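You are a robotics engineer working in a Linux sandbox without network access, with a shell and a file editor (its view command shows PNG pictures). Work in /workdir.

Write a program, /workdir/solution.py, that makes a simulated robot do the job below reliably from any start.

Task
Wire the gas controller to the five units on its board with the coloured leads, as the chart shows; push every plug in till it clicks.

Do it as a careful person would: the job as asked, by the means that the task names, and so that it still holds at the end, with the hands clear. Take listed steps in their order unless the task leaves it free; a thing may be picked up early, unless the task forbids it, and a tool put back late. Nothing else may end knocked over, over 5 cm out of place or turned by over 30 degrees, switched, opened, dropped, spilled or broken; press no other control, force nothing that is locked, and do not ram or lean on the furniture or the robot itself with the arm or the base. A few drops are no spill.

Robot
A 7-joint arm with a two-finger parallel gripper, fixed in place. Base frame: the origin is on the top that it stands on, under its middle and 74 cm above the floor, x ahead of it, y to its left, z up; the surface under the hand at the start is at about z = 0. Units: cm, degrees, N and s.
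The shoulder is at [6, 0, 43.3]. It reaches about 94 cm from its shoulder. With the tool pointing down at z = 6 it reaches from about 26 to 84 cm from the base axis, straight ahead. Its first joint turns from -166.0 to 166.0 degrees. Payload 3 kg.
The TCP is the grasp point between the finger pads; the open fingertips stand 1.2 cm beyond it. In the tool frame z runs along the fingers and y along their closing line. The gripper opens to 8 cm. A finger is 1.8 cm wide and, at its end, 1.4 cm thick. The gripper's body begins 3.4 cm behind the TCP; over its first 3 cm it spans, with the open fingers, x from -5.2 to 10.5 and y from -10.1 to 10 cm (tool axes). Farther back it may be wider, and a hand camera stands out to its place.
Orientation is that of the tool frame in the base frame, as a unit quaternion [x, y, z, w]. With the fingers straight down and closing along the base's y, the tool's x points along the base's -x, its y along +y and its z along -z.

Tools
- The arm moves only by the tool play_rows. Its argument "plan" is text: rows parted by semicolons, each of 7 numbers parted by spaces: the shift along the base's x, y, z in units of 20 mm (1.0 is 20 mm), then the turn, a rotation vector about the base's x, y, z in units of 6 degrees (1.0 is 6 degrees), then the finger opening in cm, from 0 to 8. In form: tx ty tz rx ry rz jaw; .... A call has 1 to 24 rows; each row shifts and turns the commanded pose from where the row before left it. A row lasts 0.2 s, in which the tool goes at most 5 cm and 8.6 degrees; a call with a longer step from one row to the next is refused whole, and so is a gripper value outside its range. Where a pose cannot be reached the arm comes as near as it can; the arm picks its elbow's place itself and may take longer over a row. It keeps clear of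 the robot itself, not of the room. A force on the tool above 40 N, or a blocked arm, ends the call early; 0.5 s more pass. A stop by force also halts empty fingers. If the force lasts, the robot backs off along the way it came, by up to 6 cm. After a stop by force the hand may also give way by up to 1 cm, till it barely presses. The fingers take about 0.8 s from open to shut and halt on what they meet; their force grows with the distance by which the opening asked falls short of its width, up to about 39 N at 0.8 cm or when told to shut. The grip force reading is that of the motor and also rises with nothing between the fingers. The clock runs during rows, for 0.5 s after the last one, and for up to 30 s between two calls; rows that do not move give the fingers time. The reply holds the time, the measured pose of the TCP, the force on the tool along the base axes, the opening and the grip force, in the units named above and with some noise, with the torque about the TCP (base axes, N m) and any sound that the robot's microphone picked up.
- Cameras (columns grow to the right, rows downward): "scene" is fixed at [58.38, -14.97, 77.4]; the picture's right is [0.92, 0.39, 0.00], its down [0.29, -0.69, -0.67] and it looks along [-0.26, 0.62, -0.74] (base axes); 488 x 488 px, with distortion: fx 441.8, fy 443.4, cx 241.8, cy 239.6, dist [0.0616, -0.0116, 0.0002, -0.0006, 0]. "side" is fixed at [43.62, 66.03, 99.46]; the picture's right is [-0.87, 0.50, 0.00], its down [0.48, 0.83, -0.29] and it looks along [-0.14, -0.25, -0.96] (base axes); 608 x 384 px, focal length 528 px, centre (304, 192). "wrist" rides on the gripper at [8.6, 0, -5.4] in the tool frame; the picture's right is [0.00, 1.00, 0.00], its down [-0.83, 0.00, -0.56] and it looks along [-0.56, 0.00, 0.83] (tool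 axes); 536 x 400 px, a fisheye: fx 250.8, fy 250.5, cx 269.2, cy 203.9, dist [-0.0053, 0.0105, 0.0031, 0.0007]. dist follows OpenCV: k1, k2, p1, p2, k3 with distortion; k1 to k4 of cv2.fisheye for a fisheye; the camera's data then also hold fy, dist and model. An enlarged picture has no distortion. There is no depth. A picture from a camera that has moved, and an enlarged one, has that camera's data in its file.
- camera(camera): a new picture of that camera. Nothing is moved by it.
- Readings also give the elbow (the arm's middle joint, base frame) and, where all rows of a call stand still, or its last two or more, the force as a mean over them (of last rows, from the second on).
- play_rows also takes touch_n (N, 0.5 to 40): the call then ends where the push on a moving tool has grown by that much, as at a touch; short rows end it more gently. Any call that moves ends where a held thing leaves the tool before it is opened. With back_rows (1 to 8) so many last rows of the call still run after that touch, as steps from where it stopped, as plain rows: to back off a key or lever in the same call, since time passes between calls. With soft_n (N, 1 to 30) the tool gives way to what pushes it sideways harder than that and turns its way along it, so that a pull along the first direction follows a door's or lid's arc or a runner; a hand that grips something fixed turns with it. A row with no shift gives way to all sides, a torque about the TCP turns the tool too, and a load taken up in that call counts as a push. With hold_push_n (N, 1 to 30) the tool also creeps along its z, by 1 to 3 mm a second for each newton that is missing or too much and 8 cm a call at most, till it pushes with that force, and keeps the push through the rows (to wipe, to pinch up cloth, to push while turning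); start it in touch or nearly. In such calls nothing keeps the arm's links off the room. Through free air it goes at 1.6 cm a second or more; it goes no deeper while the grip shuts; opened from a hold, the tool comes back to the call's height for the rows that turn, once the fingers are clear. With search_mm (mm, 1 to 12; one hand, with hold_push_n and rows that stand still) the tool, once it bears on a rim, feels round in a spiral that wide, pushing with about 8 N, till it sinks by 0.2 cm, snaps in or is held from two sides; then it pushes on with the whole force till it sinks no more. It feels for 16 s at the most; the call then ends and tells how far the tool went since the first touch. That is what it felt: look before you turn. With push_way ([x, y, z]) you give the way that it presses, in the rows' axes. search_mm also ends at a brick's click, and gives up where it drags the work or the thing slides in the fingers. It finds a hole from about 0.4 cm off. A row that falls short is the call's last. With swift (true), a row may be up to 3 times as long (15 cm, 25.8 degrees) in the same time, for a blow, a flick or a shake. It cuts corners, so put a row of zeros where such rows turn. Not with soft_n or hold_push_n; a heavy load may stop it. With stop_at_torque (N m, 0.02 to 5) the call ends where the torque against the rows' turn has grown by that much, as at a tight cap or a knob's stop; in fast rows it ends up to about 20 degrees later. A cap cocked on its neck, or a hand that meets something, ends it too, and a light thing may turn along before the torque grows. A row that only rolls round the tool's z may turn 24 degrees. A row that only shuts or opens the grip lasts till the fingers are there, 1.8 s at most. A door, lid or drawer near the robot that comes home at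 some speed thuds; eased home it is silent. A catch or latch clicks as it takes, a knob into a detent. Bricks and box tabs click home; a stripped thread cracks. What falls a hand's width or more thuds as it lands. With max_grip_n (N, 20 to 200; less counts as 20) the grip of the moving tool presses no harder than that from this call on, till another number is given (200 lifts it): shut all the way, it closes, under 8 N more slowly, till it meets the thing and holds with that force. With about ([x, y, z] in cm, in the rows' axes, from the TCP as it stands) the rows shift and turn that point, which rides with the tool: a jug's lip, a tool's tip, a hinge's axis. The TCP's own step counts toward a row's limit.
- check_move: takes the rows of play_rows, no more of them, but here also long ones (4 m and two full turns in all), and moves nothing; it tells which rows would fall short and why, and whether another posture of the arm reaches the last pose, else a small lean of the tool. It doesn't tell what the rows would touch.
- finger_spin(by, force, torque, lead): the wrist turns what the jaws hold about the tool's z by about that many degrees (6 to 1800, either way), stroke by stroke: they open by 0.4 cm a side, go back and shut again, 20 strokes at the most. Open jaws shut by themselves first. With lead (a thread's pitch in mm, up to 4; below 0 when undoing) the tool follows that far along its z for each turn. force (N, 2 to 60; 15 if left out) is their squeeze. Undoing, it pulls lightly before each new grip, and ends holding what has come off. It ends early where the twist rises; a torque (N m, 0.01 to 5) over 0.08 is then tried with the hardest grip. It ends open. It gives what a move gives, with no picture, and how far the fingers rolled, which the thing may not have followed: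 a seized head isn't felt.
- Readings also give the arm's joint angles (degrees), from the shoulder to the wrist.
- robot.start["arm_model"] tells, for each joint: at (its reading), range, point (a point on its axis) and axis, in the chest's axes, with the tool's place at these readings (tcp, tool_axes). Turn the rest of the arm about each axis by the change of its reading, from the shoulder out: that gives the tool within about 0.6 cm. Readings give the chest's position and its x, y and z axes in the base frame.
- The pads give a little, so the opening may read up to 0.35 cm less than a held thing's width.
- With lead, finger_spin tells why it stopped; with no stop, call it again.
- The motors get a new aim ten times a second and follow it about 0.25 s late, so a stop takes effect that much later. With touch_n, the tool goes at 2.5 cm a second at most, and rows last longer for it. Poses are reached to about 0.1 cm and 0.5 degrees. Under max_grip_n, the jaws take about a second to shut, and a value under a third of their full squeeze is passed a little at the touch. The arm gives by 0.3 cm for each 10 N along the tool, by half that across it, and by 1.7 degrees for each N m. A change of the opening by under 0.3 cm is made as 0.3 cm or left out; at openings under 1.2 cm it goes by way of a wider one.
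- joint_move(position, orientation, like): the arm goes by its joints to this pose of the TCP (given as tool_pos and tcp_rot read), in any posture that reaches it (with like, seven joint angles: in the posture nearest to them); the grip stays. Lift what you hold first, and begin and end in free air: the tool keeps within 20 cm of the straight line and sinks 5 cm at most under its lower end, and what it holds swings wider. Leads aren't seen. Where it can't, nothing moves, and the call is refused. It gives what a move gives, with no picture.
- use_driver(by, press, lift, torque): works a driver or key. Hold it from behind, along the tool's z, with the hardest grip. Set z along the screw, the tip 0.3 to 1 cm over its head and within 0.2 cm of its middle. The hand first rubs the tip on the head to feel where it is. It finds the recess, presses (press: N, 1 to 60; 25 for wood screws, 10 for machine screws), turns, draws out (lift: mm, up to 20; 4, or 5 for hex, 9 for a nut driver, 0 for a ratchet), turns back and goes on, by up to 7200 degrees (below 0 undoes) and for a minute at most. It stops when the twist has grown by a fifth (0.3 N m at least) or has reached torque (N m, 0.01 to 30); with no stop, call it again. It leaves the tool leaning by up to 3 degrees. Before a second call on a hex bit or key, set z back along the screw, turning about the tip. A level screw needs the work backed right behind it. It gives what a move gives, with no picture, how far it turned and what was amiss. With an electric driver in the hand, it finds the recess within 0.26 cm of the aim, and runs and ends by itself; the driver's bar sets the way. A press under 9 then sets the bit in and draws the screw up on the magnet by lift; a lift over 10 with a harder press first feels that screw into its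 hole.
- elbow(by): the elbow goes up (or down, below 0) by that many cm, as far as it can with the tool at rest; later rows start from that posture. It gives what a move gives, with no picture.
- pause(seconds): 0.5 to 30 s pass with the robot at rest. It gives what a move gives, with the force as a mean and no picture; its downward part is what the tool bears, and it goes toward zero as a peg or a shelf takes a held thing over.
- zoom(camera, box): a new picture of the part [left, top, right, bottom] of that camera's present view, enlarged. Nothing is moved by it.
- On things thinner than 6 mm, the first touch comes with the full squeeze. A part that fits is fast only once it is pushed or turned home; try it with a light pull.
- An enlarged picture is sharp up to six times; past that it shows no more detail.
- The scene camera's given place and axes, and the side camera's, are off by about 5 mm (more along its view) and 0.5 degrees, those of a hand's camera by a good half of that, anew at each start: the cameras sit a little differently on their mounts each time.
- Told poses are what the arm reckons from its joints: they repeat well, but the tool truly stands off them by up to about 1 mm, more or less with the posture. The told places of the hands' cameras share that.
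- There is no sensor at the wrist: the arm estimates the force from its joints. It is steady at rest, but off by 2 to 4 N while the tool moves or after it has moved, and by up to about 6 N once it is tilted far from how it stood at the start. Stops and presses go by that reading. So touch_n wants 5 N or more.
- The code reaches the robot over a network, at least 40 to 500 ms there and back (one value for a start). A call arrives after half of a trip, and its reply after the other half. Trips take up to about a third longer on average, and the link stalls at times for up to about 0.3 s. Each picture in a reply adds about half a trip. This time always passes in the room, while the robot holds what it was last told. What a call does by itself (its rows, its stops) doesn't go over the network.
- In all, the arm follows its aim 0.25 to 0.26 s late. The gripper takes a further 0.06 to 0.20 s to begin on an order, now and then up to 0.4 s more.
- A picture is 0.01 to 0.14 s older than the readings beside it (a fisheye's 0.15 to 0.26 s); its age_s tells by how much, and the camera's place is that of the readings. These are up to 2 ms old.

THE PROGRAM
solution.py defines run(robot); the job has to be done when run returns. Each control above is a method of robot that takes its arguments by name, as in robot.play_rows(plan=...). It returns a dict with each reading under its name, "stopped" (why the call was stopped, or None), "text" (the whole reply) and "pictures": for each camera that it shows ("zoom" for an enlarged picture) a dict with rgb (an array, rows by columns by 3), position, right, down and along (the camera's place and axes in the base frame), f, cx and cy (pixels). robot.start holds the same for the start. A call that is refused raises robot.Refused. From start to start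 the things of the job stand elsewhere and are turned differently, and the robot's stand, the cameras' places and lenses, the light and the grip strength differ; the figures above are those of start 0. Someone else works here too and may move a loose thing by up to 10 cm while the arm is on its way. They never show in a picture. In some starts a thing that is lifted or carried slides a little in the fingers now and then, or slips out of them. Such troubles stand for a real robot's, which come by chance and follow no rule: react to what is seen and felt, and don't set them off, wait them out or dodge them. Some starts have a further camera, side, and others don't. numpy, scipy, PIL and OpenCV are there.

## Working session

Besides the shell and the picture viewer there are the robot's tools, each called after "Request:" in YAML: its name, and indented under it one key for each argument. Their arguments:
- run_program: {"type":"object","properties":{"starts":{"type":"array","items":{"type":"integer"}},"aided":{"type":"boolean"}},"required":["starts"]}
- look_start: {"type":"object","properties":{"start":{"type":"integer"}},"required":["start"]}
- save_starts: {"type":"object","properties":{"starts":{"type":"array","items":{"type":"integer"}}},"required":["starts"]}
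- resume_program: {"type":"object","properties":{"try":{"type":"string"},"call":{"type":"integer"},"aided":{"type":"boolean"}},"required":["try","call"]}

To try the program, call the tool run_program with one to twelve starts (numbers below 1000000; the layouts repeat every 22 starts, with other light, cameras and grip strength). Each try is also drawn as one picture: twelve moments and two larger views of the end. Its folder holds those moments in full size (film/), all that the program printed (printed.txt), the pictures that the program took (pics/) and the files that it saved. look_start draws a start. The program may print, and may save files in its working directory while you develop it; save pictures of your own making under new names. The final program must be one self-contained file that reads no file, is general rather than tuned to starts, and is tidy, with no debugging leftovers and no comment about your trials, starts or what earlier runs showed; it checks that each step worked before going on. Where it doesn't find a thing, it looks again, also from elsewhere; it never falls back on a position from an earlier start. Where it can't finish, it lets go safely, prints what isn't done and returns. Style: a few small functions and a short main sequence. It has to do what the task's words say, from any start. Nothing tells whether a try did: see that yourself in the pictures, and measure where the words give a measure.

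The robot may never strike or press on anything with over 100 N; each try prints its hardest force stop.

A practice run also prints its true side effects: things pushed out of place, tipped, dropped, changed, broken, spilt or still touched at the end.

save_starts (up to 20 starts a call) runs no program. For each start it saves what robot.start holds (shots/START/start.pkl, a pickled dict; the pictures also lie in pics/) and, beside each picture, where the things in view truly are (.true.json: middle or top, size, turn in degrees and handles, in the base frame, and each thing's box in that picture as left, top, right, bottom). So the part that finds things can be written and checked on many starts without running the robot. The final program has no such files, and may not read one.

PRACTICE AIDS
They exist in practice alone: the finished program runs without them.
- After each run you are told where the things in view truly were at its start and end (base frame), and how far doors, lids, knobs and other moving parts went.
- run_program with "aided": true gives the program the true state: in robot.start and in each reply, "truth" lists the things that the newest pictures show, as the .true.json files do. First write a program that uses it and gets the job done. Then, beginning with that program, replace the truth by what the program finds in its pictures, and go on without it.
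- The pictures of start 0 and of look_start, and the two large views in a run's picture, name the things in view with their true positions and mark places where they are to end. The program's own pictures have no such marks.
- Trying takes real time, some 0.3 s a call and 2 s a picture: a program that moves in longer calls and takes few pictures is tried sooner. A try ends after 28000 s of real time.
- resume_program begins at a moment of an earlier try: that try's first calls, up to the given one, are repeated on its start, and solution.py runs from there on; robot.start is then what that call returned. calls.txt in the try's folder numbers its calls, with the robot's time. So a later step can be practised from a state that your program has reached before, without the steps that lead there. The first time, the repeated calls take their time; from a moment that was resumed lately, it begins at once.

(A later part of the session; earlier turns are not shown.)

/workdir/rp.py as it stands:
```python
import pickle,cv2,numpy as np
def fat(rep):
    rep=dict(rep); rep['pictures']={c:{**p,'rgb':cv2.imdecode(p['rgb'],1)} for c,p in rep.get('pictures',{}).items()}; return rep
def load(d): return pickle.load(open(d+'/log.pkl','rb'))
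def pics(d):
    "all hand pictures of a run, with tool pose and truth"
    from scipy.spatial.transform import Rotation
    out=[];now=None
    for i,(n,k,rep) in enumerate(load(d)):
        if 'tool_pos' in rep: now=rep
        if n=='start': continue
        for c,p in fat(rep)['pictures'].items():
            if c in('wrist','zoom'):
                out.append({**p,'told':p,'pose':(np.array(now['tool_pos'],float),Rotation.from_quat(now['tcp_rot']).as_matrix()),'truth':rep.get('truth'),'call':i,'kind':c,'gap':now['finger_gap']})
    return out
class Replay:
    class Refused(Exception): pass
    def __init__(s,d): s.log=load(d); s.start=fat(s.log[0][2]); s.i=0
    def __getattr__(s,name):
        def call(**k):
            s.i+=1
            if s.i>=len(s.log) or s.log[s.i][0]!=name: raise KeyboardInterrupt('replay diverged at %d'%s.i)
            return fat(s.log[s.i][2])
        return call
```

```bash
cd /workdir && cat src/60_act.py src/70_main.py dev.py
```

```text
# ---------------------------------------------------------------- handling

def first_possible(hand, options, blocks):
    """Of the options (awkwardness, grasp, later grasps...), the best that the hand has room and reach for, or None."""
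    def awkwardness(option):
        wrists = np.array([hand.wrist_angle(grasp.position, grasp.angles[0]) for grasp in option[1:]])
        return option[0] + np.maximum(abs(wrists) - 145, 0).sum() / 8 + max(np.ptp(wrists) - 220, 0) / 8

    roomy = (option[1:] for option in sorted(options, key=awkwardness) if clearance(option[1], blocks) > 0.05)
    for grasps in itertools.islice(roomy, 40):
        if hand.can_reach(*[([*g.position[:2], z], g.angles) for g in grasps for z in (TRAVEL_Z, g.position[2], TRAVEL_Z)]):
            return grasps
    return None


def plug_grasps(plug):
    point = plug.place - 0.3 * plug.axes[:, 0] + 0.47 * UP
    return grasps_along(point, plug.axes[:, 0], (0, 7, -7, 12, -12, 17, -17), (0, 15, -15), (0, 0.2), lambda twist: 2.7 + abs(twist) / 40)


def grasps_to_insert(bench, plug, y):
    """Grasps on the plug, each with its awkwardness and with the same grasp at the socket."""
    home, blocks = plug_at_home(bench.board, plug.colour, y), fixed_blocks(bench.board)
    options = ((cost, grasp, tool_for(home, held_pose(plug, grasp))) for cost, grasp in plug_grasps(plug))
    return [option for option in options if clearance(option[2], blocks) > 0.1]


def cord_grasps(pic, plug, cord):
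    """Grasps on the plug's cord where the fingers meet no other lead, each with its awkwardness."""
    for (length, (point, way)), twist in itertools.product(enumerate(cord), (0, 25, -25, 50, -50)):
        jaw = 1.8 + 1.7 * np.tan(np.radians(abs(twist)))
        patch = grid(np.arange(-1.1, 1.2, 0.2), np.linspace(-1, 1, 41) * (jaw / 2 + 1.6), [0])[:, :, 0]
        points = point + patch @ turn('z', heading(way) + twist).T
        others = sample(pic, points, pic['lead']) - sample(pic, points, pic[plug.colour]) * (abs(patch[..., 1]) < jaw / 2)
        if np.mean(others > 0.6) < 0.01:
            for cost, grasp in grasps_along(np.array([*point[:2], 0.83]), -way, (0,), (twist,), (0,), lambda _: jaw):
                yield cost + length / 2 + 3 * (length < 2), grasp


def rolling_grasps(plug, blocks, way):
    """Pairs of grasps on the end faces of a plug on its side; from the first to the second it tips onto a broad face."""
    for side, leans in itertools.product((1, -1), ((22, -44), (-44, 22))):
        angles = [np.array([heading(plug.axes[:, 0]) + 90 * side, 0, lean]) for lean in leans]
        grasps = [grasp_at([*plug.place[:2], z] - 1.45 * tool_rotation(a)[:, 2], a, 4.0) for a, z in zip(angles, (0.9, 1.1))]
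        if clearance(grasps[1], blocks) > 0.05:
            yield 2 * (leans[0] < 0) + 4 * (side * leans[0] * way < 0), *grasps


def pick(hand, grasp):
    """Go down to the grasp and shut the fingers; gives their gap, 0 if the way was barred."""
    hand.jaw = grasp.jaw
    if not (hand.go([*grasp.position[:2], TRAVEL_Z], grasp.angles) and hand.settle(grasp.position + 2.5 * UP, grasp.angles)):
        return 0
    if not hand.go(grasp.position, step=0.3, touch_n=8):
        if hand.position[2] > grasp.position[2] + 0.45:
            return 0
        hand.go(hand.position + 0.1 * UP)
    return hand.grip(0)


def let_go(hand, jaw=3.0):
    """Open the fingers a little and draw them straight up."""
    hand.grip(jaw)
    hand.go(hand.position + 2.5 * UP, step=0.6)
    hand.rise()


def free_spot(bench, plug, hold, slack=0.0, least=0.0):
    """An open place for the plug, at least so far off, and where the hand must go to bring it there.

    hold: where the hand has the lead now; slack: the length of cord that will straighten out behind the hand.
    """
    spots, board = bench.spots, bench.board
    move = spots - plug.place
    distance = np.linalg.norm(move, axis=-1) + 1e-6
    hands = hold + move * (1 + slack / distance[..., None])
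    faults = [least - distance, (move @ plug.axes[:, 0]) / 3]
    for places, farthest in ((spots, 20), (hands, 24)):
        (x, y, _), reach = np.moveaxis(board.from_base(places), -1, 0), np.linalg.norm(places - bench.hand.shoulder, axis=-1)
        faults += [13 - x, x - farthest, -28 - y, y - 22, 36 - reach, reach - 68]
    faults += [np.linalg.norm(spots - home.place, axis=-1) - 0.7 * LEAD_LENGTH
               for home in bench.filled.values() if home.colour == plug.colour]
    score = np.minimum(bench.room, 3.5) - 0.1 * distance - np.maximum(faults, 0).sum(0)
    best = np.unravel_index(score.argmax(), score.shape)
    return spots[best], hands[best]


def carry(hand, position, angles):
    """Take the held plug over a place at travelling height. False if its cord catches or it slips out."""
    return hand.rise(step=1, touch_n=SNAG_N) and hand.go([*position[:2], TRAVEL_Z], angles, step=1.5, touch_n=SNAG_N)


def set_down(bench, plug, grasp):
    """Lay the held plug on an open place near where it lay, turned as it was; gives its pose there."""
    hand, (spot, target) = bench.hand, free_spot(bench, plug, grasp.position)
    if not carry(hand, target, grasp.angles * [1, 0, 1]):
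        spot, target = plug.place, grasp.position
        carry(hand, target, grasp.angles)
    hand.go([*hand.position[:2], target[2] + 2], step=1, touch_n=SNAG_N)
    hand.go([*hand.position[:2], target[2] + 0.2], step=0.3, touch_n=8)
    let_go(hand)
    return plug._replace(place=spot)


def turn_over(bench, plug, way):
    """Take a plug that lies on its side by its ends and tip it, one way or the other, onto a broad face."""
    hand, blocks, (plug, _) = bench.hand, bench.blocks(), look_closely(bench, plug)
    found = plug and first_possible(hand, rolling_grasps(plug, blocks, way), blocks)
    note('turn over', found and [g.angles for g in found], err=plug)
    if found:
        start, end = found
        gap = pick(hand, start)
        note('  ends', gap, hand.force(), hand.pose()[0] - start.position)
        if gap > 2 and hand.go(hand.position + UP, step=0.5) and hand.go(end.position + UP, end.angles, turn_step=5):
            note('  rolled', hand.gap())
            hand.go(end.position, step=0.3, touch_n=8)
        let_go(hand, start.jaw + 0.4)


def tow(bench, plug):
    """Draw a plug that can't be taken where it lies onto an open place, by its cord."""
    hand, (x, y, _) = bench.hand, bench.board.from_base(plug.place - 8 * plug.axes[:, 0])
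    bench.hover(np.clip(x - 2, 9, 18), np.clip(y, -26, 24), 15)
    pic = bench.look()
    cord = trace_cord(pic, plug)
    found = first_possible(hand, cord_grasps(pic, plug, cord), bench.blocks() + [plug_block(plug)])
    if not found:
        note('tow: no hold', len(cord))
        return
    grasp = found[0]
    length = np.argmin([np.linalg.norm((point - grasp.position)[:2]) for point, _ in cord])
    stiff = (grasp.position - plug.place) * min(1, 6 / (length + 2))
    spot, target = free_spot(bench, plug, plug.place + stiff, slack=max(length - 4, 0), least=6)
    gap = pick(hand, grasp)
    note('tow', length, grasp.angles - [bench.board.yaw, 0, 0], 'gap', gap, 'to', bench.board.from_base(spot), bench.board.from_base(target))
    if gap > 0.15 and hand.go(hand.position + 3.5 * UP, step=1.5):
        hand.go([*target[:2], hand.position[2]], step=1, touch_n=8)
        hand.go(hand.position - 2 * UP, step=0.5, touch_n=8)
    let_go(hand, 2.0)


def rock(hand, nose, axis, swing):
    """Rock the held plug to and fro about its nose."""
    rows = [hand.row(twist=share * swing * axis) for share in (0.5, 0.5, 0, -1, -1, 0, 0.5, 0.5, 0, 0)]
    hand.play(rows, about=nose.tolist())


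def push_home(bench, end, held):
    """Feel the held plug into its socket, then press and rock it until it clicks. True if it is home."""
    hand, (out, along, _) = bench.hand, bench.board.axes.T
    snaps, rest = hand.snaps, hand.force()
    nose = tool_rotation(end.angles) @ (held[0] + 2 * held[1][:, 0])
    hand.play(hand.still(10), hold_push_n=30, push_way=(-out).tolist(), search_mm=4)
    hand.accept_pose()
    note(' push', (hand.pose()[0] - end.position) @ bench.board.axes, hand.snaps - snaps, np.round(hand.now['joint angles']))
    for force, axis, swing in ((16, along, 1.5), (22, along, 3), (24, UP, 2), (28, along, 4)):
        if (hand.pose()[0] - end.position) @ out > 0.9:
            break
        for _ in range(3):
            missing = force - (hand.force() - rest) @ out
            if missing > 3:
                hand.go(hand.position - out * min(missing / 24, 0.7), step=0.3)
        rock(hand, nose, axis, swing)
        note(' rock', (hand.pose()[0] - end.position) @ bench.board.axes, hand.force() - rest, hand.snaps - snaps)
        if hand.snaps > snaps:
            break
    hand.go(hand.pose()[0])
    return hand.snaps > snaps


def insert(bench, colour, y, held):
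    """Carry the held plug to a socket and push it home. True if it clicked in."""
    hand, home = bench.hand, plug_at_home(bench.board, colour, y)
    out, along, _ = bench.board.axes.T
    end = tool_for(home, held)
    for nudge in (0, 0.2, -0.2):
        held = carry(hand, end.position + 5 * out, end.angles) and measure_hold(bench, colour, held)
        if not held or not -0.6 < (held[0] @ held[1])[0] < 1.2:
            return False
        end = tool_for(home, held)
        start = end.position + 2.7 * out + bench.side_error * along + nudge * UP
        if (hand.go(start + 3 * UP, end.angles, step=1, touch_n=SNAG_N) and hand.go(start, step=0.5, touch_n=SNAG_N)
                and hand.settle(start, end.angles)):
            hand.go(start - 1.2 * out, step=0.3, touch_n=8)
            if hand.gap() > SIDE_GAP and push_home(bench, end, held):
                bench.side_error += ((hand.pose()[0] - end.position) @ along - bench.side_error) / min(len(bench.filled) + 1, 3)
                return True
            hand.go(start, step=0.5)
        else:
            note(' blocked', hand.force())
    return False


def take(bench, plug, y):
    """Grasp a plug, and nothing with it, so that it can go into a socket, and lift it; gives the grasp or None."""
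    hand = bench.hand
    found = first_possible(hand, grasps_to_insert(bench, plug, y), bench.blocks())
    if not found:
        return None
    gap = pick(hand, found[0])
    grasp = Grasp(hand.pose()[0], found[0].angles, gap)
    taken = in_hand(hand, plug.colour, held_pose(plug, grasp))
    bad = not 1.3 < gap < 2.0 or is_covered(bench.look(taken.place, 2.8), taken)
    note('grasp', grasp.angles - [bench.board.yaw, 0, 0], 'gap', gap, hand.force(), 'cover %.2f' % is_covered.dbg, 'BAD' * int(bad))
    if bad:
        let_go(hand, found[0].jaw)
        return None
    hand.go(hand.position + 2.5 * UP, step=1)
    hand.go([*(hand.position - 1.5 * plug.axes[:, 0])[:2], TRAVEL_Z], step=1, touch_n=SNAG_N)
    return grasp


def connect(bench, plug, y, attempt):
    """Put a loose plug into a socket, or else leave it better placed for the next attempt."""
    hand, (plug, covered) = bench.hand, look_closely(bench, plug)
    if plug is None:
        note('not there', look_closely.dbg[1])
        return
    note('close', plug.colour, 'm%.2f' % look_closely.dbg[1], 'covered' * int(covered), err=plug)
    grasp = None if covered and attempt % 3 < 2 else take(bench, plug, y)
    if grasp is None:
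        tow(bench, plug)
    elif abs(hand.gap() - SIDE_GAP) < 0.1:
        turn_over(bench, set_down(bench, plug, grasp), (-1) ** attempt)
    elif insert(bench, plug.colour, y, held_pose(plug, grasp)):
        bench.filled[y] = plug_at_home(bench.board, plug.colour, y)
        let_go(hand, 2.1)
    elif hand.gap() > 0.2:
        set_down(bench, plug, grasp)


def check_sockets(bench):
    """Look at the plugs that were put in: press home any that stands out, and forget any that is gone."""
    hand = bench.hand
    hand.jaw, hand.pops = 8, 0
    for y, home in sorted(bench.filled.items()):
        plug = look_in_socket(bench, home)
        if plug is None:
            del bench.filled[y]
        elif np.linalg.norm(plug.place - home.place) > 0.35:
            found = first_possible(hand, plug_grasps(plug), fixed_blocks(bench.board))
            if found and pick(hand, found[0]._replace(jaw=2.2)) > SIDE_GAP:
                held = held_pose(plug, found[0])
                push_home(bench, tool_for(home, held), held)
            let_go(hand, 2.1)


# ---------------------------------------------------------------- the job

def socket_for(bench, plug):
    """Of a lead's two plugs, the one farther along the board goes to the socket farther along."""
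    sockets, y = bench.empty_sockets(plug.colour), bench.board.from_base(plug.place)[1]
    others = [bench.board.from_base(p.place)[1] for p in bench.loose if p.colour == plug.colour and p is not plug]
    return sockets[-1] if y > np.mean(others or sockets) else sockets[0]


def next_plug(bench, attempts):
    """Finish a lead before the next, go from the board outward, and put off what has given trouble."""
    def order(plug):
        y = socket_for(bench, plug)
        out = min(bench.board.from_base(p.place)[0] for p in bench.loose if p.colour == plug.colour)
        begun = len(bench.empty_sockets(plug.colour)) == 1
        return (0 if begun else out + 5) + np.linalg.norm(plug.place - bench.board.socket(y)) / 20 + 2 * attempts[y] ** 2

    plug = min(bench.loose, key=order)
    y = socket_for(bench, plug)
    bench.loose = [other for other in bench.loose if other is not plug]
    return plug, y


def wire_up(bench):
    """Connect plug after plug, with a fresh look before each, until all are seen to be home."""
    attempts = Counter()
    for turn_number in range(32):
        survey(bench, shift=(0, 3, -3)[turn_number % 3])
        note('loose', *['%s(%.0f,%.0f)' % (p.colour[0], *bench.board.from_base(p.place)[:2]) for p in bench.loose],
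             '' if len(bench.loose) + len(bench.filled) == 10 else 'MISSING')
        if bench.loose:
            plug, y = next_plug(bench, attempts)
            note('== %s to %.0f' % (plug.colour, y), attempts[y])
            connect(bench, plug, y, attempts[y])
            attempts[y] += 1
        if len(bench.filled) == 10 or bench.hand.pops:
            check_sockets(bench)
        if len(bench.filled) == 10:
            return


def clear_away(hand):
    """Put down what may still be held, and take the hand well up."""
    if hand.jaw == 0 and hand.gap() > 0.2:
        hand.go([*hand.position[:2], 2.0], step=0.5, touch_n=8)
        let_go(hand)
    hand.rise(26)


def run(robot):
    hand, bench = Hand(robot), None
    try:
        bench = study_bench(hand)
        if bench:
            note('board', bench.board.origin, round(bench.board.yaw, 2), hand.mount_error)
            wire_up(bench)
    except robot.Refused as refusal:
        print('The robot refused a move:', refusal)
    clear_away(hand)
    missing = [colour for colour in COLOURS if bench is None or bench.empty_sockets(colour)]
    print('Not done: these leads are not fully connected: ' + ', '.join(missing) if missing else 'All five leads are connected.')


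# ---- development recorder
import pickle, traceback
np.set_printoptions(precision=2,suppress=True,linewidth=200)
REC=[]
def note(*a,err=None):
    r=REC[0]; s=' '.join(str(x) for x in a)
    if err is not None:
        T=[t for t in r.log[-1][2].get('truth',[]) if t['name']==err.colour+' plug']
        if T:
            t=min(T,key=lambda t:np.linalg.norm(t['centre']-err.place))
            s+=' err %s yaw %.1f pitch %.1f/%s z%s'%(((err.place+.33*err.axes[:,0]-t['centre'])@turn('z',heading(err.axes[:,0]))).round(2),wrap(heading(err.axes[:,0])-t['yaw']-90),np.degrees(np.arcsin(err.axes[2,0])),t['tilt'],t['centre'][2])
    r.notes.append('%d %s'%(len(r.log)-1,s))
class Rec:
    def __init__(s, robot):
        s.r=robot; s.start=robot.start; s.Refused=robot.Refused; s.log=[('start',{},s.slim(robot.start))]; s.notes=[]
    def slim(s,rep):
        rep=dict(rep); rep['pictures']={c:{**p,'rgb':cv2.imencode('.png',np.ascontiguousarray(p['rgb']))[1]} for c,p in rep.get('pictures',{}).items()}; return rep
    def __getattr__(s,name):
        def call(**k):
            rep=getattr(s.r,name)(**k); s.log.append((name,k,s.slim(rep)))
            if rep.get('stopped') and 'it sank and' not in rep['stopped'] or 'out of reach' in rep['text'] and name!='check_move': note('   !',(rep.get('stopped') or '').replace('the force on the tool changed by as much as was asked','TOUCH').split(';')[0][11:90] or [l for l in rep['text'].split('\n') if 'reach' in l][0][50:150],rep['ft_force'],np.round(rep['tool_pos'],1))
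            if 'heard' in rep['text'] and 'heard: snap\n' not in rep['text']+'\n': note('   ',[l for l in rep['text'].split('\n') if 'heard' in l])
            return rep
        return call
_run=run
def run(robot):
    rec=Rec(robot); REC[:]=[rec]
    try: _run(rec)
    except Exception: print(traceback.format_exc()[-700:])
    finally: pickle.dump(rec.log,open('log.pkl','wb')); open('notes.txt','w').write('\n'.join(rec.notes)+'\n')
```

```bash
cd /workdir && ls runs | tail -20; python tab.py runs/025_start*; cat tab.py nt.sh shw.py calls.py xr.py
```

```text
015_start20
016_start18
017_start18
018_start18
019_start18
020_start18
021_start18
022_start20
023_start18
024_start18
025_start0
025_start1
025_start2
025_start4
025_start5
025_start6
025_start7
025_start8
026_start7
027_start7
025_start0 w-3 61:Frr 95:Su 153:Sux 392:S!T 616:Sux 692:Su 737:Sux 779:Su 824:D!t 848:D!t 872:? 883:D!t 907:D!t 931:Su 976:Fppp 1065:Fp | b15 140:t 231:Su 274:Su 430:Su 656:Fp
025_start1 b3 62:0!T 95:Fp | w-26 203:? 225:Fp | w-3 214:? 261:Fppp 345:0!t 367:D!t 536:Fpp 604:FpppL 688:Su 731:Su 776:Su 819:Su 864:Su 907:Su 952:Su 995:Su 1040:D!t 1062:D!T 1096:Su 1139:Surrrr 1185:Su 1228:Su 1274:Su
025_start2 b3 62:t 75:t 101:t 345:T 570:F!T 605:Sn 754:Fp | r22 88:t 152:LSn 183:Sn 301:Sn 512:Su 711:Su 791:Sur 835:Su 878:Su 923:Su 966:Su 1011:Su | w-3 252:ct 265:ct 278:cF!t 332:ct 557:ct 636:Fppp
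025_start4 w-26 25:Fpr | b15 110:ct 291:Fp | r0 159:Fppp 219:Fp | y30 327:Frbrbrb 382:D!t 417:D!t 533:D!t 568:D!t 603:D!t 648:D!t 683:D!t 718:D!t 763:D!t 798:D!t | y6 369:ct 404:ct 439:cF!t 555:ct 590:ct 625:cF!t 670:ct 705:ct 740:cF!t 785:ct 820:ct
025_start5 b15 26:FSLIP 86:T 127:Fp | w-3 271:cTLL 296:cT 321:? 332:? 486:? 497:? 508:? 519:? 530:? 541:? 552:? 563:? 574:? 585:? 596:? 607:? 618:? 629:? 640:? 651:? 662:?
025_start6 r0 62:T 87:Fp | b15 122:TLL 311:Fp | w-3 184:F 213:cTLL 238:Fp | y6 383:Fpp
025_start7 r0 134:Fpp | w-3 217:cTLL 242:Fp | y30 277:Frbrbrb 354:Frbrbrb 398:Su 445:Sux 557:Su 601:Sur 646:Su 689:Sn 720:Sn 755:Su 798:Su 842:Su 886:Su 930:Su 974:Su 1018:Su 1062:Surx 1100:Su 1145:Su 1188:Su 1230:Su 1275:Su
025_start8 b3 63:T 89:TL 114:Fp | y30 371:F!T 477:Fp
import sys,re
# one letter per event, per socket
for d in sys.argv[1:]:
    seq={};cur=None;order=[]
    for l in open(d+'/notes.txt'):
        w=l.split()
        if w[1]=='==':
            cur=w[2][0]+w[4]; seq.setdefault(cur,[]).append('%s:'%w[0]); continue
        if cur is None: continue
        e=''
        if w[1]=='grasp':
            g=float(re.search(r'gap ([\d.]+)',l)[1]); e='0' if g<1.3 else 'S' if g<1.62 else 'F' if g<2 else 'D'
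            if 'BAD' in l: e+='!'
        elif w[1]=='turn': e='n' if 'None' in l else 'u'
        elif w[1]=='ends' and float(w[2])<2: e='x'
        elif w[1]=='tow': e='T'
        elif w[1]=='tow:': e='t'
        elif w[1]=='close' and 'covered' in l: e='c'
        elif w[1]=='not': e='?'
        elif w[1]=='blocked': e='b'
        elif w[1]=='push': e='p'
        elif 'left the tool' in l: e='SLIP'
        elif 'LIMIT' in l or 'passed its limit' in l: e='L'
        elif 'reach' in l or 'short by' in l: e='r'
        elif 'pop' in l: e='POP'
        seq[cur][-1]+=e
    print(d[5:],' | '.join(k+' '+' '.join(v) for k,v in seq.items() if len(v)>1 or not v[0].endswith(':Fp')))
# compact notes: only the unusual lines
python - "$@" <<'PY'
import sys,re
for d in sys.argv[1:]:
    L=open(d+'/notes.txt').read().split('\n'); out=[]; rocks=[]; last=''
    for l in L:
        w=l.split()
        if len(w)<2: continue
        k=w[1]; keep=True
        if k=='==': last=' '.join(w[2:]); keep=False; rocks.append(-1)
        elif k=='loose': keep='MISSING' in l
        elif k=='board': keep=False
        elif k in('close','hold'):
            m=float(re.search(r' m([\d.]+)',l)[1]); e=re.search(r'err \[(.*?)\]',l)
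            keep=m<0.65 or 'covered' in l or (e and max(abs(float(x)) for x in e[1].split())>0.3)
        elif k=='grasp':
            g=float(re.search(r'gap ([\d.]+)',l)[1]); keep='BAD' in l or not 1.65<g<1.83 or float(re.search(r'cover ([\d.]+)',l)[1])>0.02
        elif k in('push','rock'): keep=False; rocks[-1]+=1
        elif k=='socket':
            m=float(re.search(r' m([\d.]+)',l)[1]); e=re.search(r'\[(.*?)\]',l); keep=m<0.5 or max(abs(float(x)) for x in e[1].split())>0.25
        if keep:
            if last: out.append(' ['+last+']'); last=''
            out.append(re.sub(r'\s+',' ',l.replace(' yaw ',' y').replace(' pitch ',' p').replace('the force on the tool passed its limit at','LIMIT').replace('(the readings are from','') )[:130])
    print('###',d,'rocks',''.join(str(r) if r>=0 else '-' for r in rocks)); print('\n'.join(out))
PY
import sys,pickle,cv2,numpy as np,glob,functools
# args: run:call ... (call with suffix w: the last whole wrist picture before it, offset by /k)
@functools.lru_cache(2)
def L(r): return pickle.load(open(glob.glob('runs/'+r.replace('_','_start'))[0]+'/log.pkl','rb'))
ims=[];H=330
for a in sys.argv[1:]:
    if ':' in a: r,a=a.split(':')
    log=L(r); i=int(a)
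    while not log[i][2]['pictures']: i-=1
    p=list(log[i][2]['pictures'].values())[0]; im=cv2.imdecode(p['rgb'],1)[...,::-1]
    im=(255*(im/255.)**.75).astype(np.uint8)
    im=cv2.resize(im,None,fx=H/im.shape[0],fy=H/im.shape[0],interpolation=cv2.INTER_AREA); cv2.putText(im,r+':'+str(i),(5,20),0,.55,(0,255,255),2); ims.append(im)
rows=[];cur=[]
for im in ims:
    if sum(x.shape[1] for x in cur)+im.shape[1]>1340: rows.append(cur);cur=[]
    cur.append(im)
rows.append(cur); W=max(sum(x.shape[1] for x in r) for r in rows)
cv2.imwrite('v.png',np.vstack([np.hstack(r+[np.zeros((H,W-sum(x.shape[1] for x in r),3),np.uint8)]) for r in rows]))
import rp,sys,numpy as np
np.set_printoptions(precision=2,suppress=True,linewidth=220)
L=rp.load(sys.argv[1])
for rg in sys.argv[2:]:
  a,b=map(int,rg.split('-'))
  for i in range(a,b+1):
    n,k,r=L[i]
    if 'tool_pos' not in r: print(i,n,r['text'][:150] if n=='check_move' else ''); continue
    ex=[l for l in r['text'].split('\n') if not l.startswith(('time','tool_pos','tcp_rot','ft_f','torq','finger','joint','elbow','chest','truth','stops'))]
    print(i,r['time'],{x:v for x,v in k.items() if x not in('plan','push_way')},r['tool_pos'],'F',r['ft_force'],'T',r['torque'],'g',r['finger_gap'],r['finger_force'],' | '.join(e[:70] for e in ex))

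def resumed(robot,origin,yaw,err):
    robot.start={**robot.start,'pictures':robot.camera(camera='wrist')['pictures'],'arm_model':{'point':[[6,0,0]],'range':[[-209,119]]*7}}
    hand=Hand(robot); hand.mount_error=np.array(err); board=Board(origin,yaw); board.units=[-25.5,-16.5,15,22.5,30]; board.ports=[-6.4,-3.2,0,3.2,6.4]
    hand.rise(); hand.go(board.to_base([22,4,18]),(yaw,0,0))
    return Bench(hand,board,table_colour([hand.look()]),{})
def tell(robot,tag,name,near,cam='wrist'):
    robot.camera(camera=cam); T=[t for t in robot.log[-1][2]['truth'] if t['name']==name+' plug']
    t=min(T,key=lambda t:np.linalg.norm(t['centre']-near)); note(tag,t['centre'],t['foot_top_z'],t['tilt'],t['yaw']); return np.array(t['centre'])
```

```bash
cd /workdir && for s in 4 7; do echo "--- $s"; grep -n -A22 '== red to 0' runs/025_start$s/notes.txt | cut -c1-190 | head -34; done
```

```text
--- 4
38:159 == red to 0 0
39-163 close red m1.00  err [-0.01  0.04  0.04] yaw -0.6 pitch 0.1/90 z0.8
40-170 grasp [258.45 -12.   -12.14] gap 1.75 [-1.4 -1.3  0.3] cover 0.00 
41-175 hold red m0.95 [-0.   -0.01  0.1 ] err [-0.07 -0.04 -0.05] yaw -0.8 pitch -0.4/90 z11.0
42-180    ! row 5: TOUCH [0.8, -3.1, -0.5] [ 50.  -23.9   4.4]
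43-181  push [1.19 0.28 0.47] 0 [ -4.  44. -20. 123.  57.  28.  19.]
44-186 hold red m0.97 [ 0.03 -0.01 -0.02] err [-0.02  0.   -0.09] yaw -0.8 pitch -0.5/90 z11.0
45-191    ! row 5: TOUCH [-0.6, -2.6, 1.0] [ 49.9 -23.9   4.6]
46-192  push [1.37 0.5  0.49] 0 [ -5.  44. -20. 122.  54.  31.  19.]
47-197 hold red m0.96 [-0.    0.02  0.02] err [-0.07  0.05 -0.09] yaw -0.9 pitch -0.0/91 z11.1
48-202    ! row 6: TOUCH [-1.3, -3.6, 0.5] [ 50.  -24.    4.2]
49-203  push [ 1.28 -0.21 -0.17] 0 [ -7.  44. -18. 123.  55.  28.  19.]
50-219 loose g(24,-31) g(24,16) y(17,21) r(17,-6) b(4,-10) y(9,-26) b(7,-0) 
51:219 == red to 0 1
52-223 close red m0.97  err [ 0.06 -0.06 -0.14] yaw -0.2 pitch -7.7/81 z1.0
53-230 grasp [52.85  0.    0.27] gap 1.73 [-1.1 -1.1  1.2] cover 0.00 
54-235 hold red m0.89 [-0.12  0.02 -0.1 ] err [-0.14  0.09 -0.16] yaw -0.0 pitch -0.4/89 z11.0
55-241  push [ 0.33 -0.04 -0.04] 0 [ -36.   41.    8.  130.    1.   13. -121.]
56-243  rock [ 0.3  -0.06 -0.06] [  1.4 -13.5  -3.4] 0
57-245  rock [ 0.04 -0.04 -0.13] [  3.2 -17.2  -7.2] 1
58-256 loose g(24,16) g(24,-31) y(17,21) y(9,-26) b(4,-10) b(10,-1) 
59-256 == blue to 3 0
60-260 close blue m1.00  err [ 0.06  0.   -0.01] yaw -1.3 pitch -8.3/83 z0.9
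61-267 grasp [52.71 12.   -0.25] gap 1.73 [-1.  -2.1  0.5] cover 0.00 
62-272 hold blue m1.00 [0.01 0.02 0.16] err [0.03 0.09 0.03] yaw 0.0 pitch 0.5/94 z11.2
63-278  push [-0.07 -0.05  0.05] 1 [ -33.   43.    6.  124.   -6.   16. -113.]
64-280  rock [-0.08 -0.06  0.06] [ -0.5 -15.7  -3.2] 1
65-291 loose g(24,-31) g(24,16) b(11,-2) y(17,21) y(9,-26) 
66-291 == blue to 15 1
67-295 close blue m1.00  err [ 0.07  0.02 -0.01] yaw 179.8 pitch 0.3/90 z0.9
68-302 grasp [19.8   0.    8.26] gap 1.7 [-1.5 -1.   0.9] cover 0.00 
69-307 hold blue m0.97 [-0.03 -0.   -0.03] err [ 0.02  0.03 -0.04] yaw -180.0 pitch -0.4/89 z11.0
70-313  push [-0.11 -0.07  0.06] 1 [ -30.   53.    9.  101.   -3.   28. -111.]
71-316  rock [-0.12 -0.08  0.06] [  2.5 -16.1  -3.5] 1
--- 7
25:134 == red to 0 0
26-138 close red m1.00  err [-0.03 -0.1  -0.05] yaw -0.7 pitch -0.6/90 z0.8
27-145 grasp [259.93  -7.   -11.41] gap 1.74 [ 0.7 -0.3  2.7] cover 0.00 
28-150 hold red m0.95 [0.   0.02 0.04] err [-0.   -0.06 -0.18] yaw -0.0 pitch -0.6/91 z11.1
29-155    ! row 5: TOUCH [-0.5, -3.6, -0.9] [ 50.  -23.9   4.4]
30-156  push [ 1.07 -0.48  0.14] 0 [ -8.  43. -16. 124.  53.  27.  19.]
31-161 hold red m0.97 [-0.04 -0.01 -0.02] err [-0.04 -0.01 -0.17] yaw 0.5 pitch -0.2/91 z11.2
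32-166    ! row 5: TOUCH [-0.5, 0.2, 0.2] [ 49.9 -23.8   4.6]
33-167  push [ 0.02 -0.15 -0.14] 1 [ -9.  43. -14. 125.  54.  26.  20.]
34-169  rock [ 0.02 -0.17 -0.12] [  0.7 -13.7  -2.1] 1
35-181 loose g(23,18) y(24,-19) g(19,-30) y(16,26) w(14,32) w(15,-15) 
36-181 == white to -26 0
37-185 close white m1.00  err [-0.05 -0.03 -0.06] yaw -0.5 pitch -0.1/90 z0.8
38-192 grasp [-89.82   0.   -11.85] gap 1.73 [ 1.3 -3.2 -0.3] cover 0.00 
39-197 hold white m0.85 [-0.04 -0.   -0.14] err [ 0.05  0.03 -0.2 ] yaw -0.5 pitch 0.3/92 z11.1
40-203  push [-0.16 -0.12 -0.1 ] 1 [-21.  35. -14. 151.  91.  16. -34.]
41-205  rock [-0.17 -0.12 -0.1 ] [  3.1 -22.6  -4.1] 1
42-217 loose g(23,18) y(24,-20) g(19,-30) y(16,25) w(14,16) 
43-217 == white to -3 0
44-221 close white m0.93 covered err [0.15 0.12 0.04] yaw 0.7 pitch 0.6/90 z0.8
45-229 tow 4 [264.37   0.     0.  ] gap 0.31 to [16.25 -5.5   0.8 ] [ 15.67 -11.37   1.3 ]
46-231    ! row 14: TOUCH [1.9, 0.8, 0.0] [ 48.  -34.5   4.8]
47-237    ! row 2: the force on the tool passed its limit at 48 N (the readings are from af [5.1, 12.1, -6.0] [ 48.2 -31.1  10.1]
```

```bash
cd /workdir && python - <<'E'
import rp
L=rp.load('runs/025_start4')
for i in (178,179,180,181,191,192,202,203,240,241):
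    n,k,r=L[i]; print(i,{x:v for x,v in k.items() if x!='plan'}, r['time'], r['tool_pos'], r['ft_force'], r['torque'], '|', r['stopped'], '|', [l for l in r['text'].split('\n') if not l.startswith(('time','tool_pos','tcp_rot','ft_f','torq','finger','joint','elbow','chest','truth','stops'))][1:])
E
grep -n -A40 '== white to -3' runs/025_start2/notes.txt | tail -32 | cut -c1-170
```

```text
178 {} 300.3 [49.89, -24.76, 4.33] [-0.3, -1.7, 1.3] [0.16, -0.06, 0.06] | None | []
179 {} 301.4 [49.92, -24.66, 4.36] [-1.7, -1.5, 1.1] [0.33, -0.21, 0.13] | None | []
180 {'touch_n': 8} 303.0 [49.96, -23.93, 4.35] [0.8, -3.1, -0.5] [0.12, -0.12, 0.17] | stopped in row 5: the force on the tool changed by as much as was asked; the commanded pose now lies on the row's line, as far along as the tool got | []
181 {'hold_push_n': 30, 'push_way': [0.0006028064073756445, 0.9999998183122011, 0.0], 'search_mm': 4} 309.4 [50.28, -23.13, 4.85] [0.5, -5.0, 0.8] [0.29, -0.21, -0.08] | stopped in row 10: it sank and bears again, or is held from two sides; the commanded pose is now the measured one | ['the tool went since the first touch: [0.34, 0.77, 0.49]', 'stopped in row 10: it sank and bears again, or is held from two sides; the commanded pose is now the measured one']
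191 {'touch_n': 8} 327.2 [49.89, -23.93, 4.58] [-0.6, -2.6, 1.0] [0.13, -0.15, -0.01] | stopped in row 5: the force on the tool changed by as much as was asked; the commanded pose now lies on the row's line, as far along as the tool got | []
192 {'hold_push_n': 30, 'push_way': [0.0006028064073756445, 0.9999998183122011, 0.0], 'search_mm': 4} 333.0 [50.5, -23.35, 4.89] [0.0, -4.7, 0.1] [0.18, -0.14, 0.14] | stopped in row 10: it sank and bears again, or is held from two sides; the commanded pose is now the measured one | ['the tool went since the first touch: [0.59, 0.54, 0.31]', 'stopped in row 10: it sank and bears again, or is held from two sides; the commanded pose is now the measured one']
202 {'touch_n': 8} 350.8 [49.98, -23.97, 4.19] [-1.3, -3.6, 0.5] [0.29, -0.21, 0.34] | stopped in row 6: the force on the tool changed by as much as was asked; the commanded pose now lies on the row's line, as far along as the tool got | ["stopped in row 6: the force on the tool changed by as much as was asked; the commanded pose now lies on the row's line, as far along as the tool got"]
203 {'hold_push_n': 30, 'push_way': [0.0006028064073756445, 0.9999998183122011, 0.0], 'search_mm': 4} 355.9 [49.79, -23.26, 4.21] [0.3, -4.4, 0.3] [0.07, -0.06, 0.25] | stopped in row 10: it sank and bears again, or is held from two sides; the commanded pose is now the measured one | ['the tool went since the first touch: [-0.19, 0.65, 0.0]', 'stopped in row 10: it sank and bears again, or is held from two sides; the commanded pose is now the measured one']
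240 {'touch_n': 8} 427.0 [50.0, -23.32, 4.53] [-1.6, -2.4, 0.1] [0.39, -0.21, -0.14] | None | []
241 {'hold_push_n': 30, 'push_way': [0.0006028064073756445, 0.9999998183122011, 0.0], 'search_mm': 4} 431.5 [49.96, -22.12, 4.45] [-0.6, -1.0, 1.7] [0.27, -0.36, -0.15] | stopped in row 10: it sank and bears again, or is held from two sides; the commanded pose is now the measured one | ['the tool went since the first touch: [-0.03, 0.86, -0.11]', 'stopped in row 10: it sank and bears again, or is held from two sides; the commanded pose is now the measured one']
138-672 hold white m0.78 [ 0.05 -0.07 -0.03] err [ 0.55 -0.16 -0.07] yaw -0.6 pitch 0.2/100 z11.3
139-678  push [ 0.52 -0.01  0.1 ] 0 [  64.   39.    6.  137.   27.    6. -137.]
140-680  rock [ 0.48 -0.04  0.12] [13.7 -3.4 -3.6] 0
141-682  rock [ 0.48 -0.03  0.13] [20.  -2.8 -4.2] 0
142-684  rock [ 0.47 -0.04  0.15] [27.4 -3.5 -5.4] 0
143-685  rock [ 0.47 -0.03  0.13] [26.3 -4.7 -5.5] 0
144-690 hold white m0.90 [-0.07 -0.03  0.05] err [ 0.46 -0.12  0.01] yaw 0.1 pitch 0.5/100 z11.2
145-696  push [-0.1  -0.1  -0.17] 0 [  69.   39.    2.  138.   21.    5. -130.]
146-698  rock [-0.13 -0.11 -0.14] [13.9 -0.7 -0.4] 0
147-700  rock [-0.57 -0.11 -0.03] [12.7  0.1  0.3] 1
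148-711 loose b(16,-10) r(24,20) 
149-711 == red to 22 5
150-715 close red m0.83  err [ 0.28  0.08 -0.07] yaw 104.2 pitch -15.1/71 z1.2
151-722 grasp [-96.93   0.    -7.11] gap 1.52 [-0.5  1.2  0.3] cover 0.00 
152-728    ! row 8: TOUCH [-0.4, 0.8, -0.5] [40.1 57.3  2.2]
153-736 turn over [array([-27.66,   0.  ,  22.  ]), array([-27.66,   0.  , -44.  ])] err [ 0.22  0.04 -0.01] yaw 117.3 pitch -16.3/69 z1.4
154-741   ends 2.69 [-1.2  1.5  1.3] [-0.04 -0.01  0.07]
155-743   rolled 2.69
156-744    ! row 5: TOUCH [1.5, 0.5, 1.0] [39.4 60.6  3. ]
157-754 loose b(16,-10) r(20,15) 
158-754 == blue to 3 6
159-758 close blue m0.99  err [-0.04  0.01  0.04] yaw -1.0 pitch -0.9/90 z0.8
160-765 grasp [-104.08    0.    -11.05] gap 1.7 [1.7 0.7 2.1] cover 0.00 
161-770 hold blue m0.89 [-0.01  0.02 -0.15] err [-0.08 -0.04 -0.11] yaw 0.2 pitch 0.5/98 z10.9
162-776  push [-0.07 -0.12  0.04] 1 [109.  49. -31. 122.  67.  32.  23.]
163-779  rock [-0.08 -0.14  0.06] [17.1 -3.2 -0.7] 1
164-791 loose r(20,15) 
165-791 == red to 22 6
166-795 close red m0.67  err [0.2  0.08 0.12] yaw 113.3 pitch -15.7/70 z1.3
167-802 grasp [-115.82    0.     -7.68] gap 1.52 [0.1 1.7 0.4] cover 0.00 
168-808    ! row 7: TOUCH [-0.6, 2.0, 0.1] [35.2 61.3  2.6]
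169-816 turn over [array([164.08,   0.  ,  22.  ]), array([164.08,   0.  , -44.  ])] err [ 0.2  -0.    0.05] yaw 104.1 pitch -18.1/71 z1.3
```

```bash
cd /workdir && sed -n '/^976 ==/,/^1100 /p' runs/025_start0/notes.txt | cut -c1-150 | head -36; echo; sed -n '/^261 ==/,/^345 /p' runs/025_start1/notes.txt | cut -c1-150;  echo; sed -n '/^536 ==/,/^688 /p' runs/025_start1/notes.txt | cut -c1-150 | grep -v rock; sed -n '/^636 ==/,/^672 /p' runs/025_start2/notes.txt | cut -c1-150 | grep -v rock
```

```text
976 == white to -3 14
980 close white m0.84  err [0.06 0.05 0.05] yaw 13.0 pitch -19.7/70 z1.5
988 grasp [165.03   0.   -11.65] gap 1.71 [-1.  -0.9  1. ] cover 0.00 
994 hold white m0.74 [ 0.11 -0.02 -0.48] err [ 0.25 -0.08 -0.  ] yaw -1.0 pitch 0.1/97 z10.5
1000  push [0.68 0.01 0.17] 0 [  68.   37.    2.  137.   29.    9. -139.]
1003  rock [ 0.59 -0.05  0.23] [16.4  0.7 -2.1] 0
1005  rock [ 0.47 -0.04  0.32] [16.6  1.1 -0.9] 0
1007  rock [ 0.34 -0.05  0.39] [20.3  1.   0.3] 0
1011  rock [-0.56 -0.05  0.45] [16.4 -1.2  2.9] 0
1016 hold white m0.51 [0.25 0.08 0.26] err [1.81 0.11 0.35] yaw -0.4 pitch 0.3/87 z10.4
1022  push [-1.39 -0.05  0.47] 0 [  71.   36.    2.  138.   26.    7. -134.]
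1024  rock [-1.4  -0.06  0.48] [12.4  0.8 -4.5] 0
1026  rock [-1.41 -0.06  0.49] [23.4  0.4 -4. ] 0
1027  rock [-1.41 -0.06  0.5 ] [22.1  0.1 -4.3] 0
1029  rock [-1.41 -0.06  0.51] [28.6  1.3 -2.4] 0
1034 hold white m0.61 [0.08 0.03 0.01] err [1.88 0.05 0.4 ] yaw -0.4 pitch -0.1/89 z10.4
1040  push [-1.55  0.02  0.49] 0 [  76.   37.   -1.  140.   22.    4. -128.]
1042  rock [-1.55  0.02  0.51] [14.9 -1.3 -1.3] 0
1044  rock [-1.57  0.04  0.57] [22.6  0.2 -2.8] 0
1045  rock [-1.57  0.04  0.58] [23.6 -0.1 -3.4] 0
1047  rock [-1.57  0.04  0.59] [25.9 -0.9 -2.5] 0
1054    ! row 6: TOUCH [-0.6, -0.2, 2.6] [36.2 42.3  2.7]
1065 loose w(12,1) 
1065 == white to -3 15
1069 close white m0.99  err [-0.01  0.03  0.02] yaw -10.3 pitch -48.9/43 z1.9
1076 grasp [-147.31    0.    -40.85] gap 1.71 [ 0.7 -1.1  2.3] cover 0.00 
1081 hold white m0.85 [ 0.09 -0.   -0.24] err [ 0.21  0.02 -0.05] yaw 0.5 pitch 0.2/92 z10.9
1087  push [-0.24 -0.01  0.1 ] 1 [  71.   38.    1.  137.   32.    9. -140.]
1089  rock [-0.24 -0.03  0.12] [13.8 -0.4 -2. ] 1
1095 socket white m0.73 [-0.09  0.07 -0.  ]
1097 socket green m0.86 [-0.09 -0.08  0.  ]
1099 socket green m0.81 [-0.06 -0.12  0.  ]
1101 socket white m0.69 [-0.13  0.07  0.  ]
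1103 socket red m0.78 [-0.07  0.04 -0.  ]
1105 socket blue m0.82 [-0.07 -0.01 -0.  ]
1107 socket yellow m0.80 [-0.08 -0.06  0.  ]

261 == white to -3 1
265 close white m0.85  err [ 0.15  0.03 -0.  ] yaw 0.8 pitch -0.4/90 z0.8
270    ! row 10: TOUCH [-0.3, -1.5, 0.7] [32.1 57.7  2.2]
273 grasp [-75.41   0.     7.6 ] gap 1.8 [-2.4 -1.2 -0.1] cover 0.00 
278 hold white m0.79 [ 0.13 -0.04 -0.08] err [ 0.24 -0.08 -0.1 ] yaw 0.1 pitch 0.1/90 z10.6
283    ! row 6: TOUCH [2.9, -0.4, -2.8] [23.8 41.9  4.9]
284  push [ 0.75 -0.23  0.14] 0 [  72.   37.   -0.  137.   32.   10. -140.]
287  rock [ 0.74 -0.24  0.18] [16.2 -3.5  0.9] 0
289  rock [ 0.72 -0.27  0.22] [21.5 -0.3 -2.7] 0
290  rock [ 0.72 -0.27  0.22] [23.1 -0.3 -0.7] 0
292  rock [ 0.67 -0.25  0.31] [24.4 -1.9 -1.5] 0
297 hold white m0.71 [-0.04 -0.03 -0.08] err [ 0.28 -0.07 -0.15] yaw 0.1 pitch -0.2/88 z10.6
302    ! row 6: TOUCH [3.9, -1.8, -2.8] [23.8 41.9  5.1]
303  push [ 0.75 -0.3   0.34] 0 [  70.   36.    2.  138.   31.    9. -140.]
305  rock [ 0.74 -0.32  0.37] [12.   0.6  0.1] 0
307  rock [ 0.68 -0.33  0.45] [22.8  0.4  0.9] 0
308  rock [ 0.68 -0.34  0.46] [22.6  0.7 -1.4] 0
310  rock [ 0.63 -0.33  0.58] [22.8  0.3  2. ] 0
315 hold white m0.79 [-0.08 -0.02 -0.08] err [ 0.36 -0.07 -0.23] yaw 0.0 pitch -0.5/85 z10.6
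320    ! row 5: TOUCH [2.7, -0.8, -2.7] [23.8 41.9  4.8]
321  push [ 0.11 -0.09  0.06] 0 [  68.   37.    4.  137.   30.    8. -139.]
323  rock [ 0.06 -0.09  0.04] [13.7 -2.6 -3.2] 0
325  rock [-0.04 -0.09 -0.01] [20.2  1.3 -7. ] 0
327  rock [-0.12 -0.11  0.03] [19.7  0.1 -2.7] 0
329  rock [-0.61 -0.08  0.08] [17.9 -0.6 -2.7] 0
345 loose g(24,-16) y(25,28) g(14,30) y(17,-18) w(12,-5) 

536 == white to -3 4
540 close white m0.74  err [ 0.1  -0.02  0.12] yaw 0.6 pitch 1.4/90 z1.2
547 grasp [-47.56   0.     9.44] gap 1.74 [ 1.1 -1.  -0.1] cover 0.00 
552 hold white m0.92 [ 0.07 -0.07 -0.44] err [ 0.13 -0.04 -0.01] yaw 0.4 pitch -0.2/86 z10.5
557    ! row 6: TOUCH [1.2, 0.1, 0.3] [23.8 41.9  5. ]
558  push [-0.99 -0.24  1.4 ] 0 [  77.   35.    1.  141.   37.   -1. -141.]
571 hold white m0.59 [-0.57 -0.02  0.21] err [ 0.45 -0.12  0.51] yaw -0.7 pitch -0.2/48 z10.3
576    ! row 4: TOUCH [1.2, 0.3, -1.2] [23.8 41.8  4.9]
577  push [-0.41 -0.12  0.42] 0 [  76.   37.    0.  139.   38.    4. -142.]
590 hold white m0.62 [-1.05 -0.03 -0.07] err [-0.36 -0.1   0.45] yaw 1.2 pitch 0.2/40 z10.2
594    ! row 2: TOUCH [0.8, -1.2, -0.8] [38.3 38.2  3.7]
604 loose w(17,-7) 
604 == white to -3 5
608 close white m0.81  err [ 0.05 -0.13  0.07] yaw 4.7 pitch 4.7/96 z1.3
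615 grasp [-13.51   0.    12.67] gap 1.71 [ 0.2  0.9 -0.9] cover 0.00 
620 hold white m0.88 [ 0.07 -0.03 -0.46] err [ 0.09 -0.06  0.02] yaw 0.2 pitch -0.1/83 z10.5
625    ! row 7: TOUCH [1.8, -1.3, -1.2] [23.8 41.9  4.8]
626  push [ 0.42 -0.13  0.39] 0 [  73.   37.   -0.  137.   33.    9. -139.]
638 hold white m0.89 [-0.1  -0.02 -0.21] err [ 0.24 -0.08 -0.11] yaw 0.1 pitch -0.2/88 z10.4
644  push [ 0.01 -0.19  0.39] 0 [  71.   37.    3.  139.   35.    2. -140.]
657 hold white m0.76 [-0.77 -0.02 -0.16] err [ 0.12 -0.08 -0.09] yaw 0.1 pitch 0.2/83 z10.3
663  push [-0.09 -0.03  0.25] 0 [  78.   36.   -3.  138.   30.    9. -134.]
672    ! row 6: the force on the tool passed its limit at 40 N (the readings are from af [1.8, -1.4, -2.0] [20.9 41.9  5.6]
678    ! row 6: TOUCH [0.5, 0.2, -0.4] [39.2 33.6  2.7]
688 loose w(20,-11) 
636 == white to -3 5
640 close white m0.88  err [ 0.15 -0.03  0.05] yaw 1.4 pitch -0.8/90 z0.8
647 grasp [-76.73   0.     7.16] gap 1.73 [-1.9  0.1  3.4] cover 0.00 
652 hold white m0.90 [ 0.37 -0.01  0.23] err [ 0.43 -0.06 -0.03] yaw -0.1 pitch 0.3/101 z11.2
658  push [ 0.55 -0.21  0.13] 0 [  66.   38.    5.  137.   31.    6. -141.]
672 hold white m0.78 [ 0.05 -0.07 -0.03] err [ 0.55 -0.16 -0.07] yaw -0.6 pitch 0.2/100 z11.3
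```

```bash
cd /workdir && cat x4.py; python shw.py 025_7:822 025_7:796 025_0:690 025_1:686 025_2:709 025_4:530; python - <<'E'
import pickle,numpy as np
d=pickle.load(open('lay.pkl','rb')); print(type(d)); 
k=list(d)[0] if isinstance(d,dict) else 0
print(str(d[k])[:600])
E
cat lay.py
```

```text
def resumed(robot,origin,yaw,err):
    robot.start={**robot.start,'pictures':robot.camera(camera='wrist')['pictures'],'arm_model':{'point':[[6,0,0]],'range':[[-209,119]]*7}}
    hand=Hand(robot); hand.mount_error=np.array(err); board=Board(origin,yaw); board.units=[-25.5,-16.5,15,22.5,30]; board.ports=[-6.4,-3.2,0,3.2,6.4]
    hand.rise(); hand.go(board.to_base([22,4,18]),(yaw,0,0))
    return Bench(hand,board,table_colour([hand.look()]),{})
def tell(robot,tag,name,near,cam='wrist'):
    robot.camera(camera=cam); T=[t for t in robot.log[-1][2]['truth'] if t['name']==name+' plug']
    t=min(T,key=lambda t:np.linalg.norm(t['centre']-near)); note(tag,t['centre'],t['foot_top_z'],t['tilt'],t['yaw']); return np.array(t['centre'])
def run(robot):
    bench=resumed(robot,(50.12,-19.97,0),-89.65,[0.19,-0.23,0.13,0.02,-0.17,-0.13]); hand,board=bench.hand,bench.board
    plug=Plug('yellow',np.array([59.6,-39.8,.8]),np.eye(3))
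    def overview():
        hand.jaw=8; bench.hover(20,-5,22); hand.look()
    def move(u,v,head):
        nonlocal plug
        plug,_=look_closely(bench,plug); new=Plug('yellow',board.to_base([u,v,.9]),turn('z',board.yaw+head))
        opts=[(c,g,tool_for(new,held_pose(plug,g))) for c,g in plug_grasps(plug)]
        a,b=first_possible(hand,opts,bench.blocks()); gap=pick(hand,a); note('move gap',gap,a.angles,b.angles)
        hand.go(hand.position+5*UP); hand.go(b.position+5*UP,b.angles,step=2); hand.go(b.position+.1*UP,step=.5,touch_n=8)
        let_go(hand,4); plug=new; overview(); plug=plug._replace(place=tell(robot,' laid','yellow',plug.place))
    def roll(way):
        nonlocal plug
        turn_over(bench,plug,way); overview(); plug=plug._replace(place=tell(robot,' turned','yellow',plug.place))
    for u,v,head in ((22,-27,-75),(20,-15,-90),(20,20,90)):
        move(u,v,head)
        for way in (1,-1):
            if plug.place[2]>.85: roll(way)
<class 'dict'>
(array([20., 45.,  0.]), 0, {'white': [('white', array([20.9,  7.3,  0.8]), 263.0, 90), ('white', array([33. , 53. ,  0.8]), 75.0, 90)], 'green': [('green', array([37.8, 10.3,  0.8]), 262.0, 90), ('green', array([44.5, 57.6,  0.8]), 82.0, 90)], 'blue': [('blue', array([26.7, 17. ,  0.8]), -83.0, 89), ('blue', array([23.6, 64.6,  0.8]), 90.0, 90)], 'red': [('red', array([31.9, 20.9,  0.8]), 269.0, 90), ('red', array([32.6, 68.7,  0.8]), 89.0, 90)], 'yellow': [('yellow', array([36.1, 18.4,  0.8]), 267.0, 90), ('yellow', array([38.4, 66.2,  0.8]), 87.0, 90)]})
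from lib import *; import pickle; from tr import truth
def layout(s):
    T=truth(s)
    d=pickle.load(open(f'shots/{s}/start.pkl','rb'))
    return d,T
if __name__=='__main__':
  out={}
  for s in range(22):
    d,T=layout(s)
    if s+22<40: T=T+layout(s+22)[1]
    o,yaw=board_guesses([p for c,p in d['pictures'].items() if c!='wrist'])[0]
    if abs(yaw)<30: o,yaw=np.array([20.,45,0]),0
    else: o,yaw=np.array([45. if abs(o[0]-45)<2.5 else 50.,-20,0]),-90
    B=Board(o,yaw); P={}
    for t in T:
        if 'plug' in t['name']:
            c=np.array(t['centre']); k=t['name'][:-5]
            if all(np.linalg.norm(c-q[1])>1.5 for q in P.get(k,[])): P.setdefault(k,[]).append((k,c,t['yaw']+90,t['tilt']))
    out[s]=(o,yaw,P)
    print(s,o[:2],yaw,' '.join('%s(%.0f,%.0f|%.0f%s)'%(k[0],*B.from_base(c)[:2],wrap(y-yaw),'' if abs(c[2]-.8)<.01 else ' z%.1f t%.0f'%(c[2],t)) for col in COLOURS for k,c,y,t in sorted(P.get(col,[]),key=lambda q:B.from_base(q[1])[1])))
  pickle.dump(out,open('lay.pkl','wb'))
```

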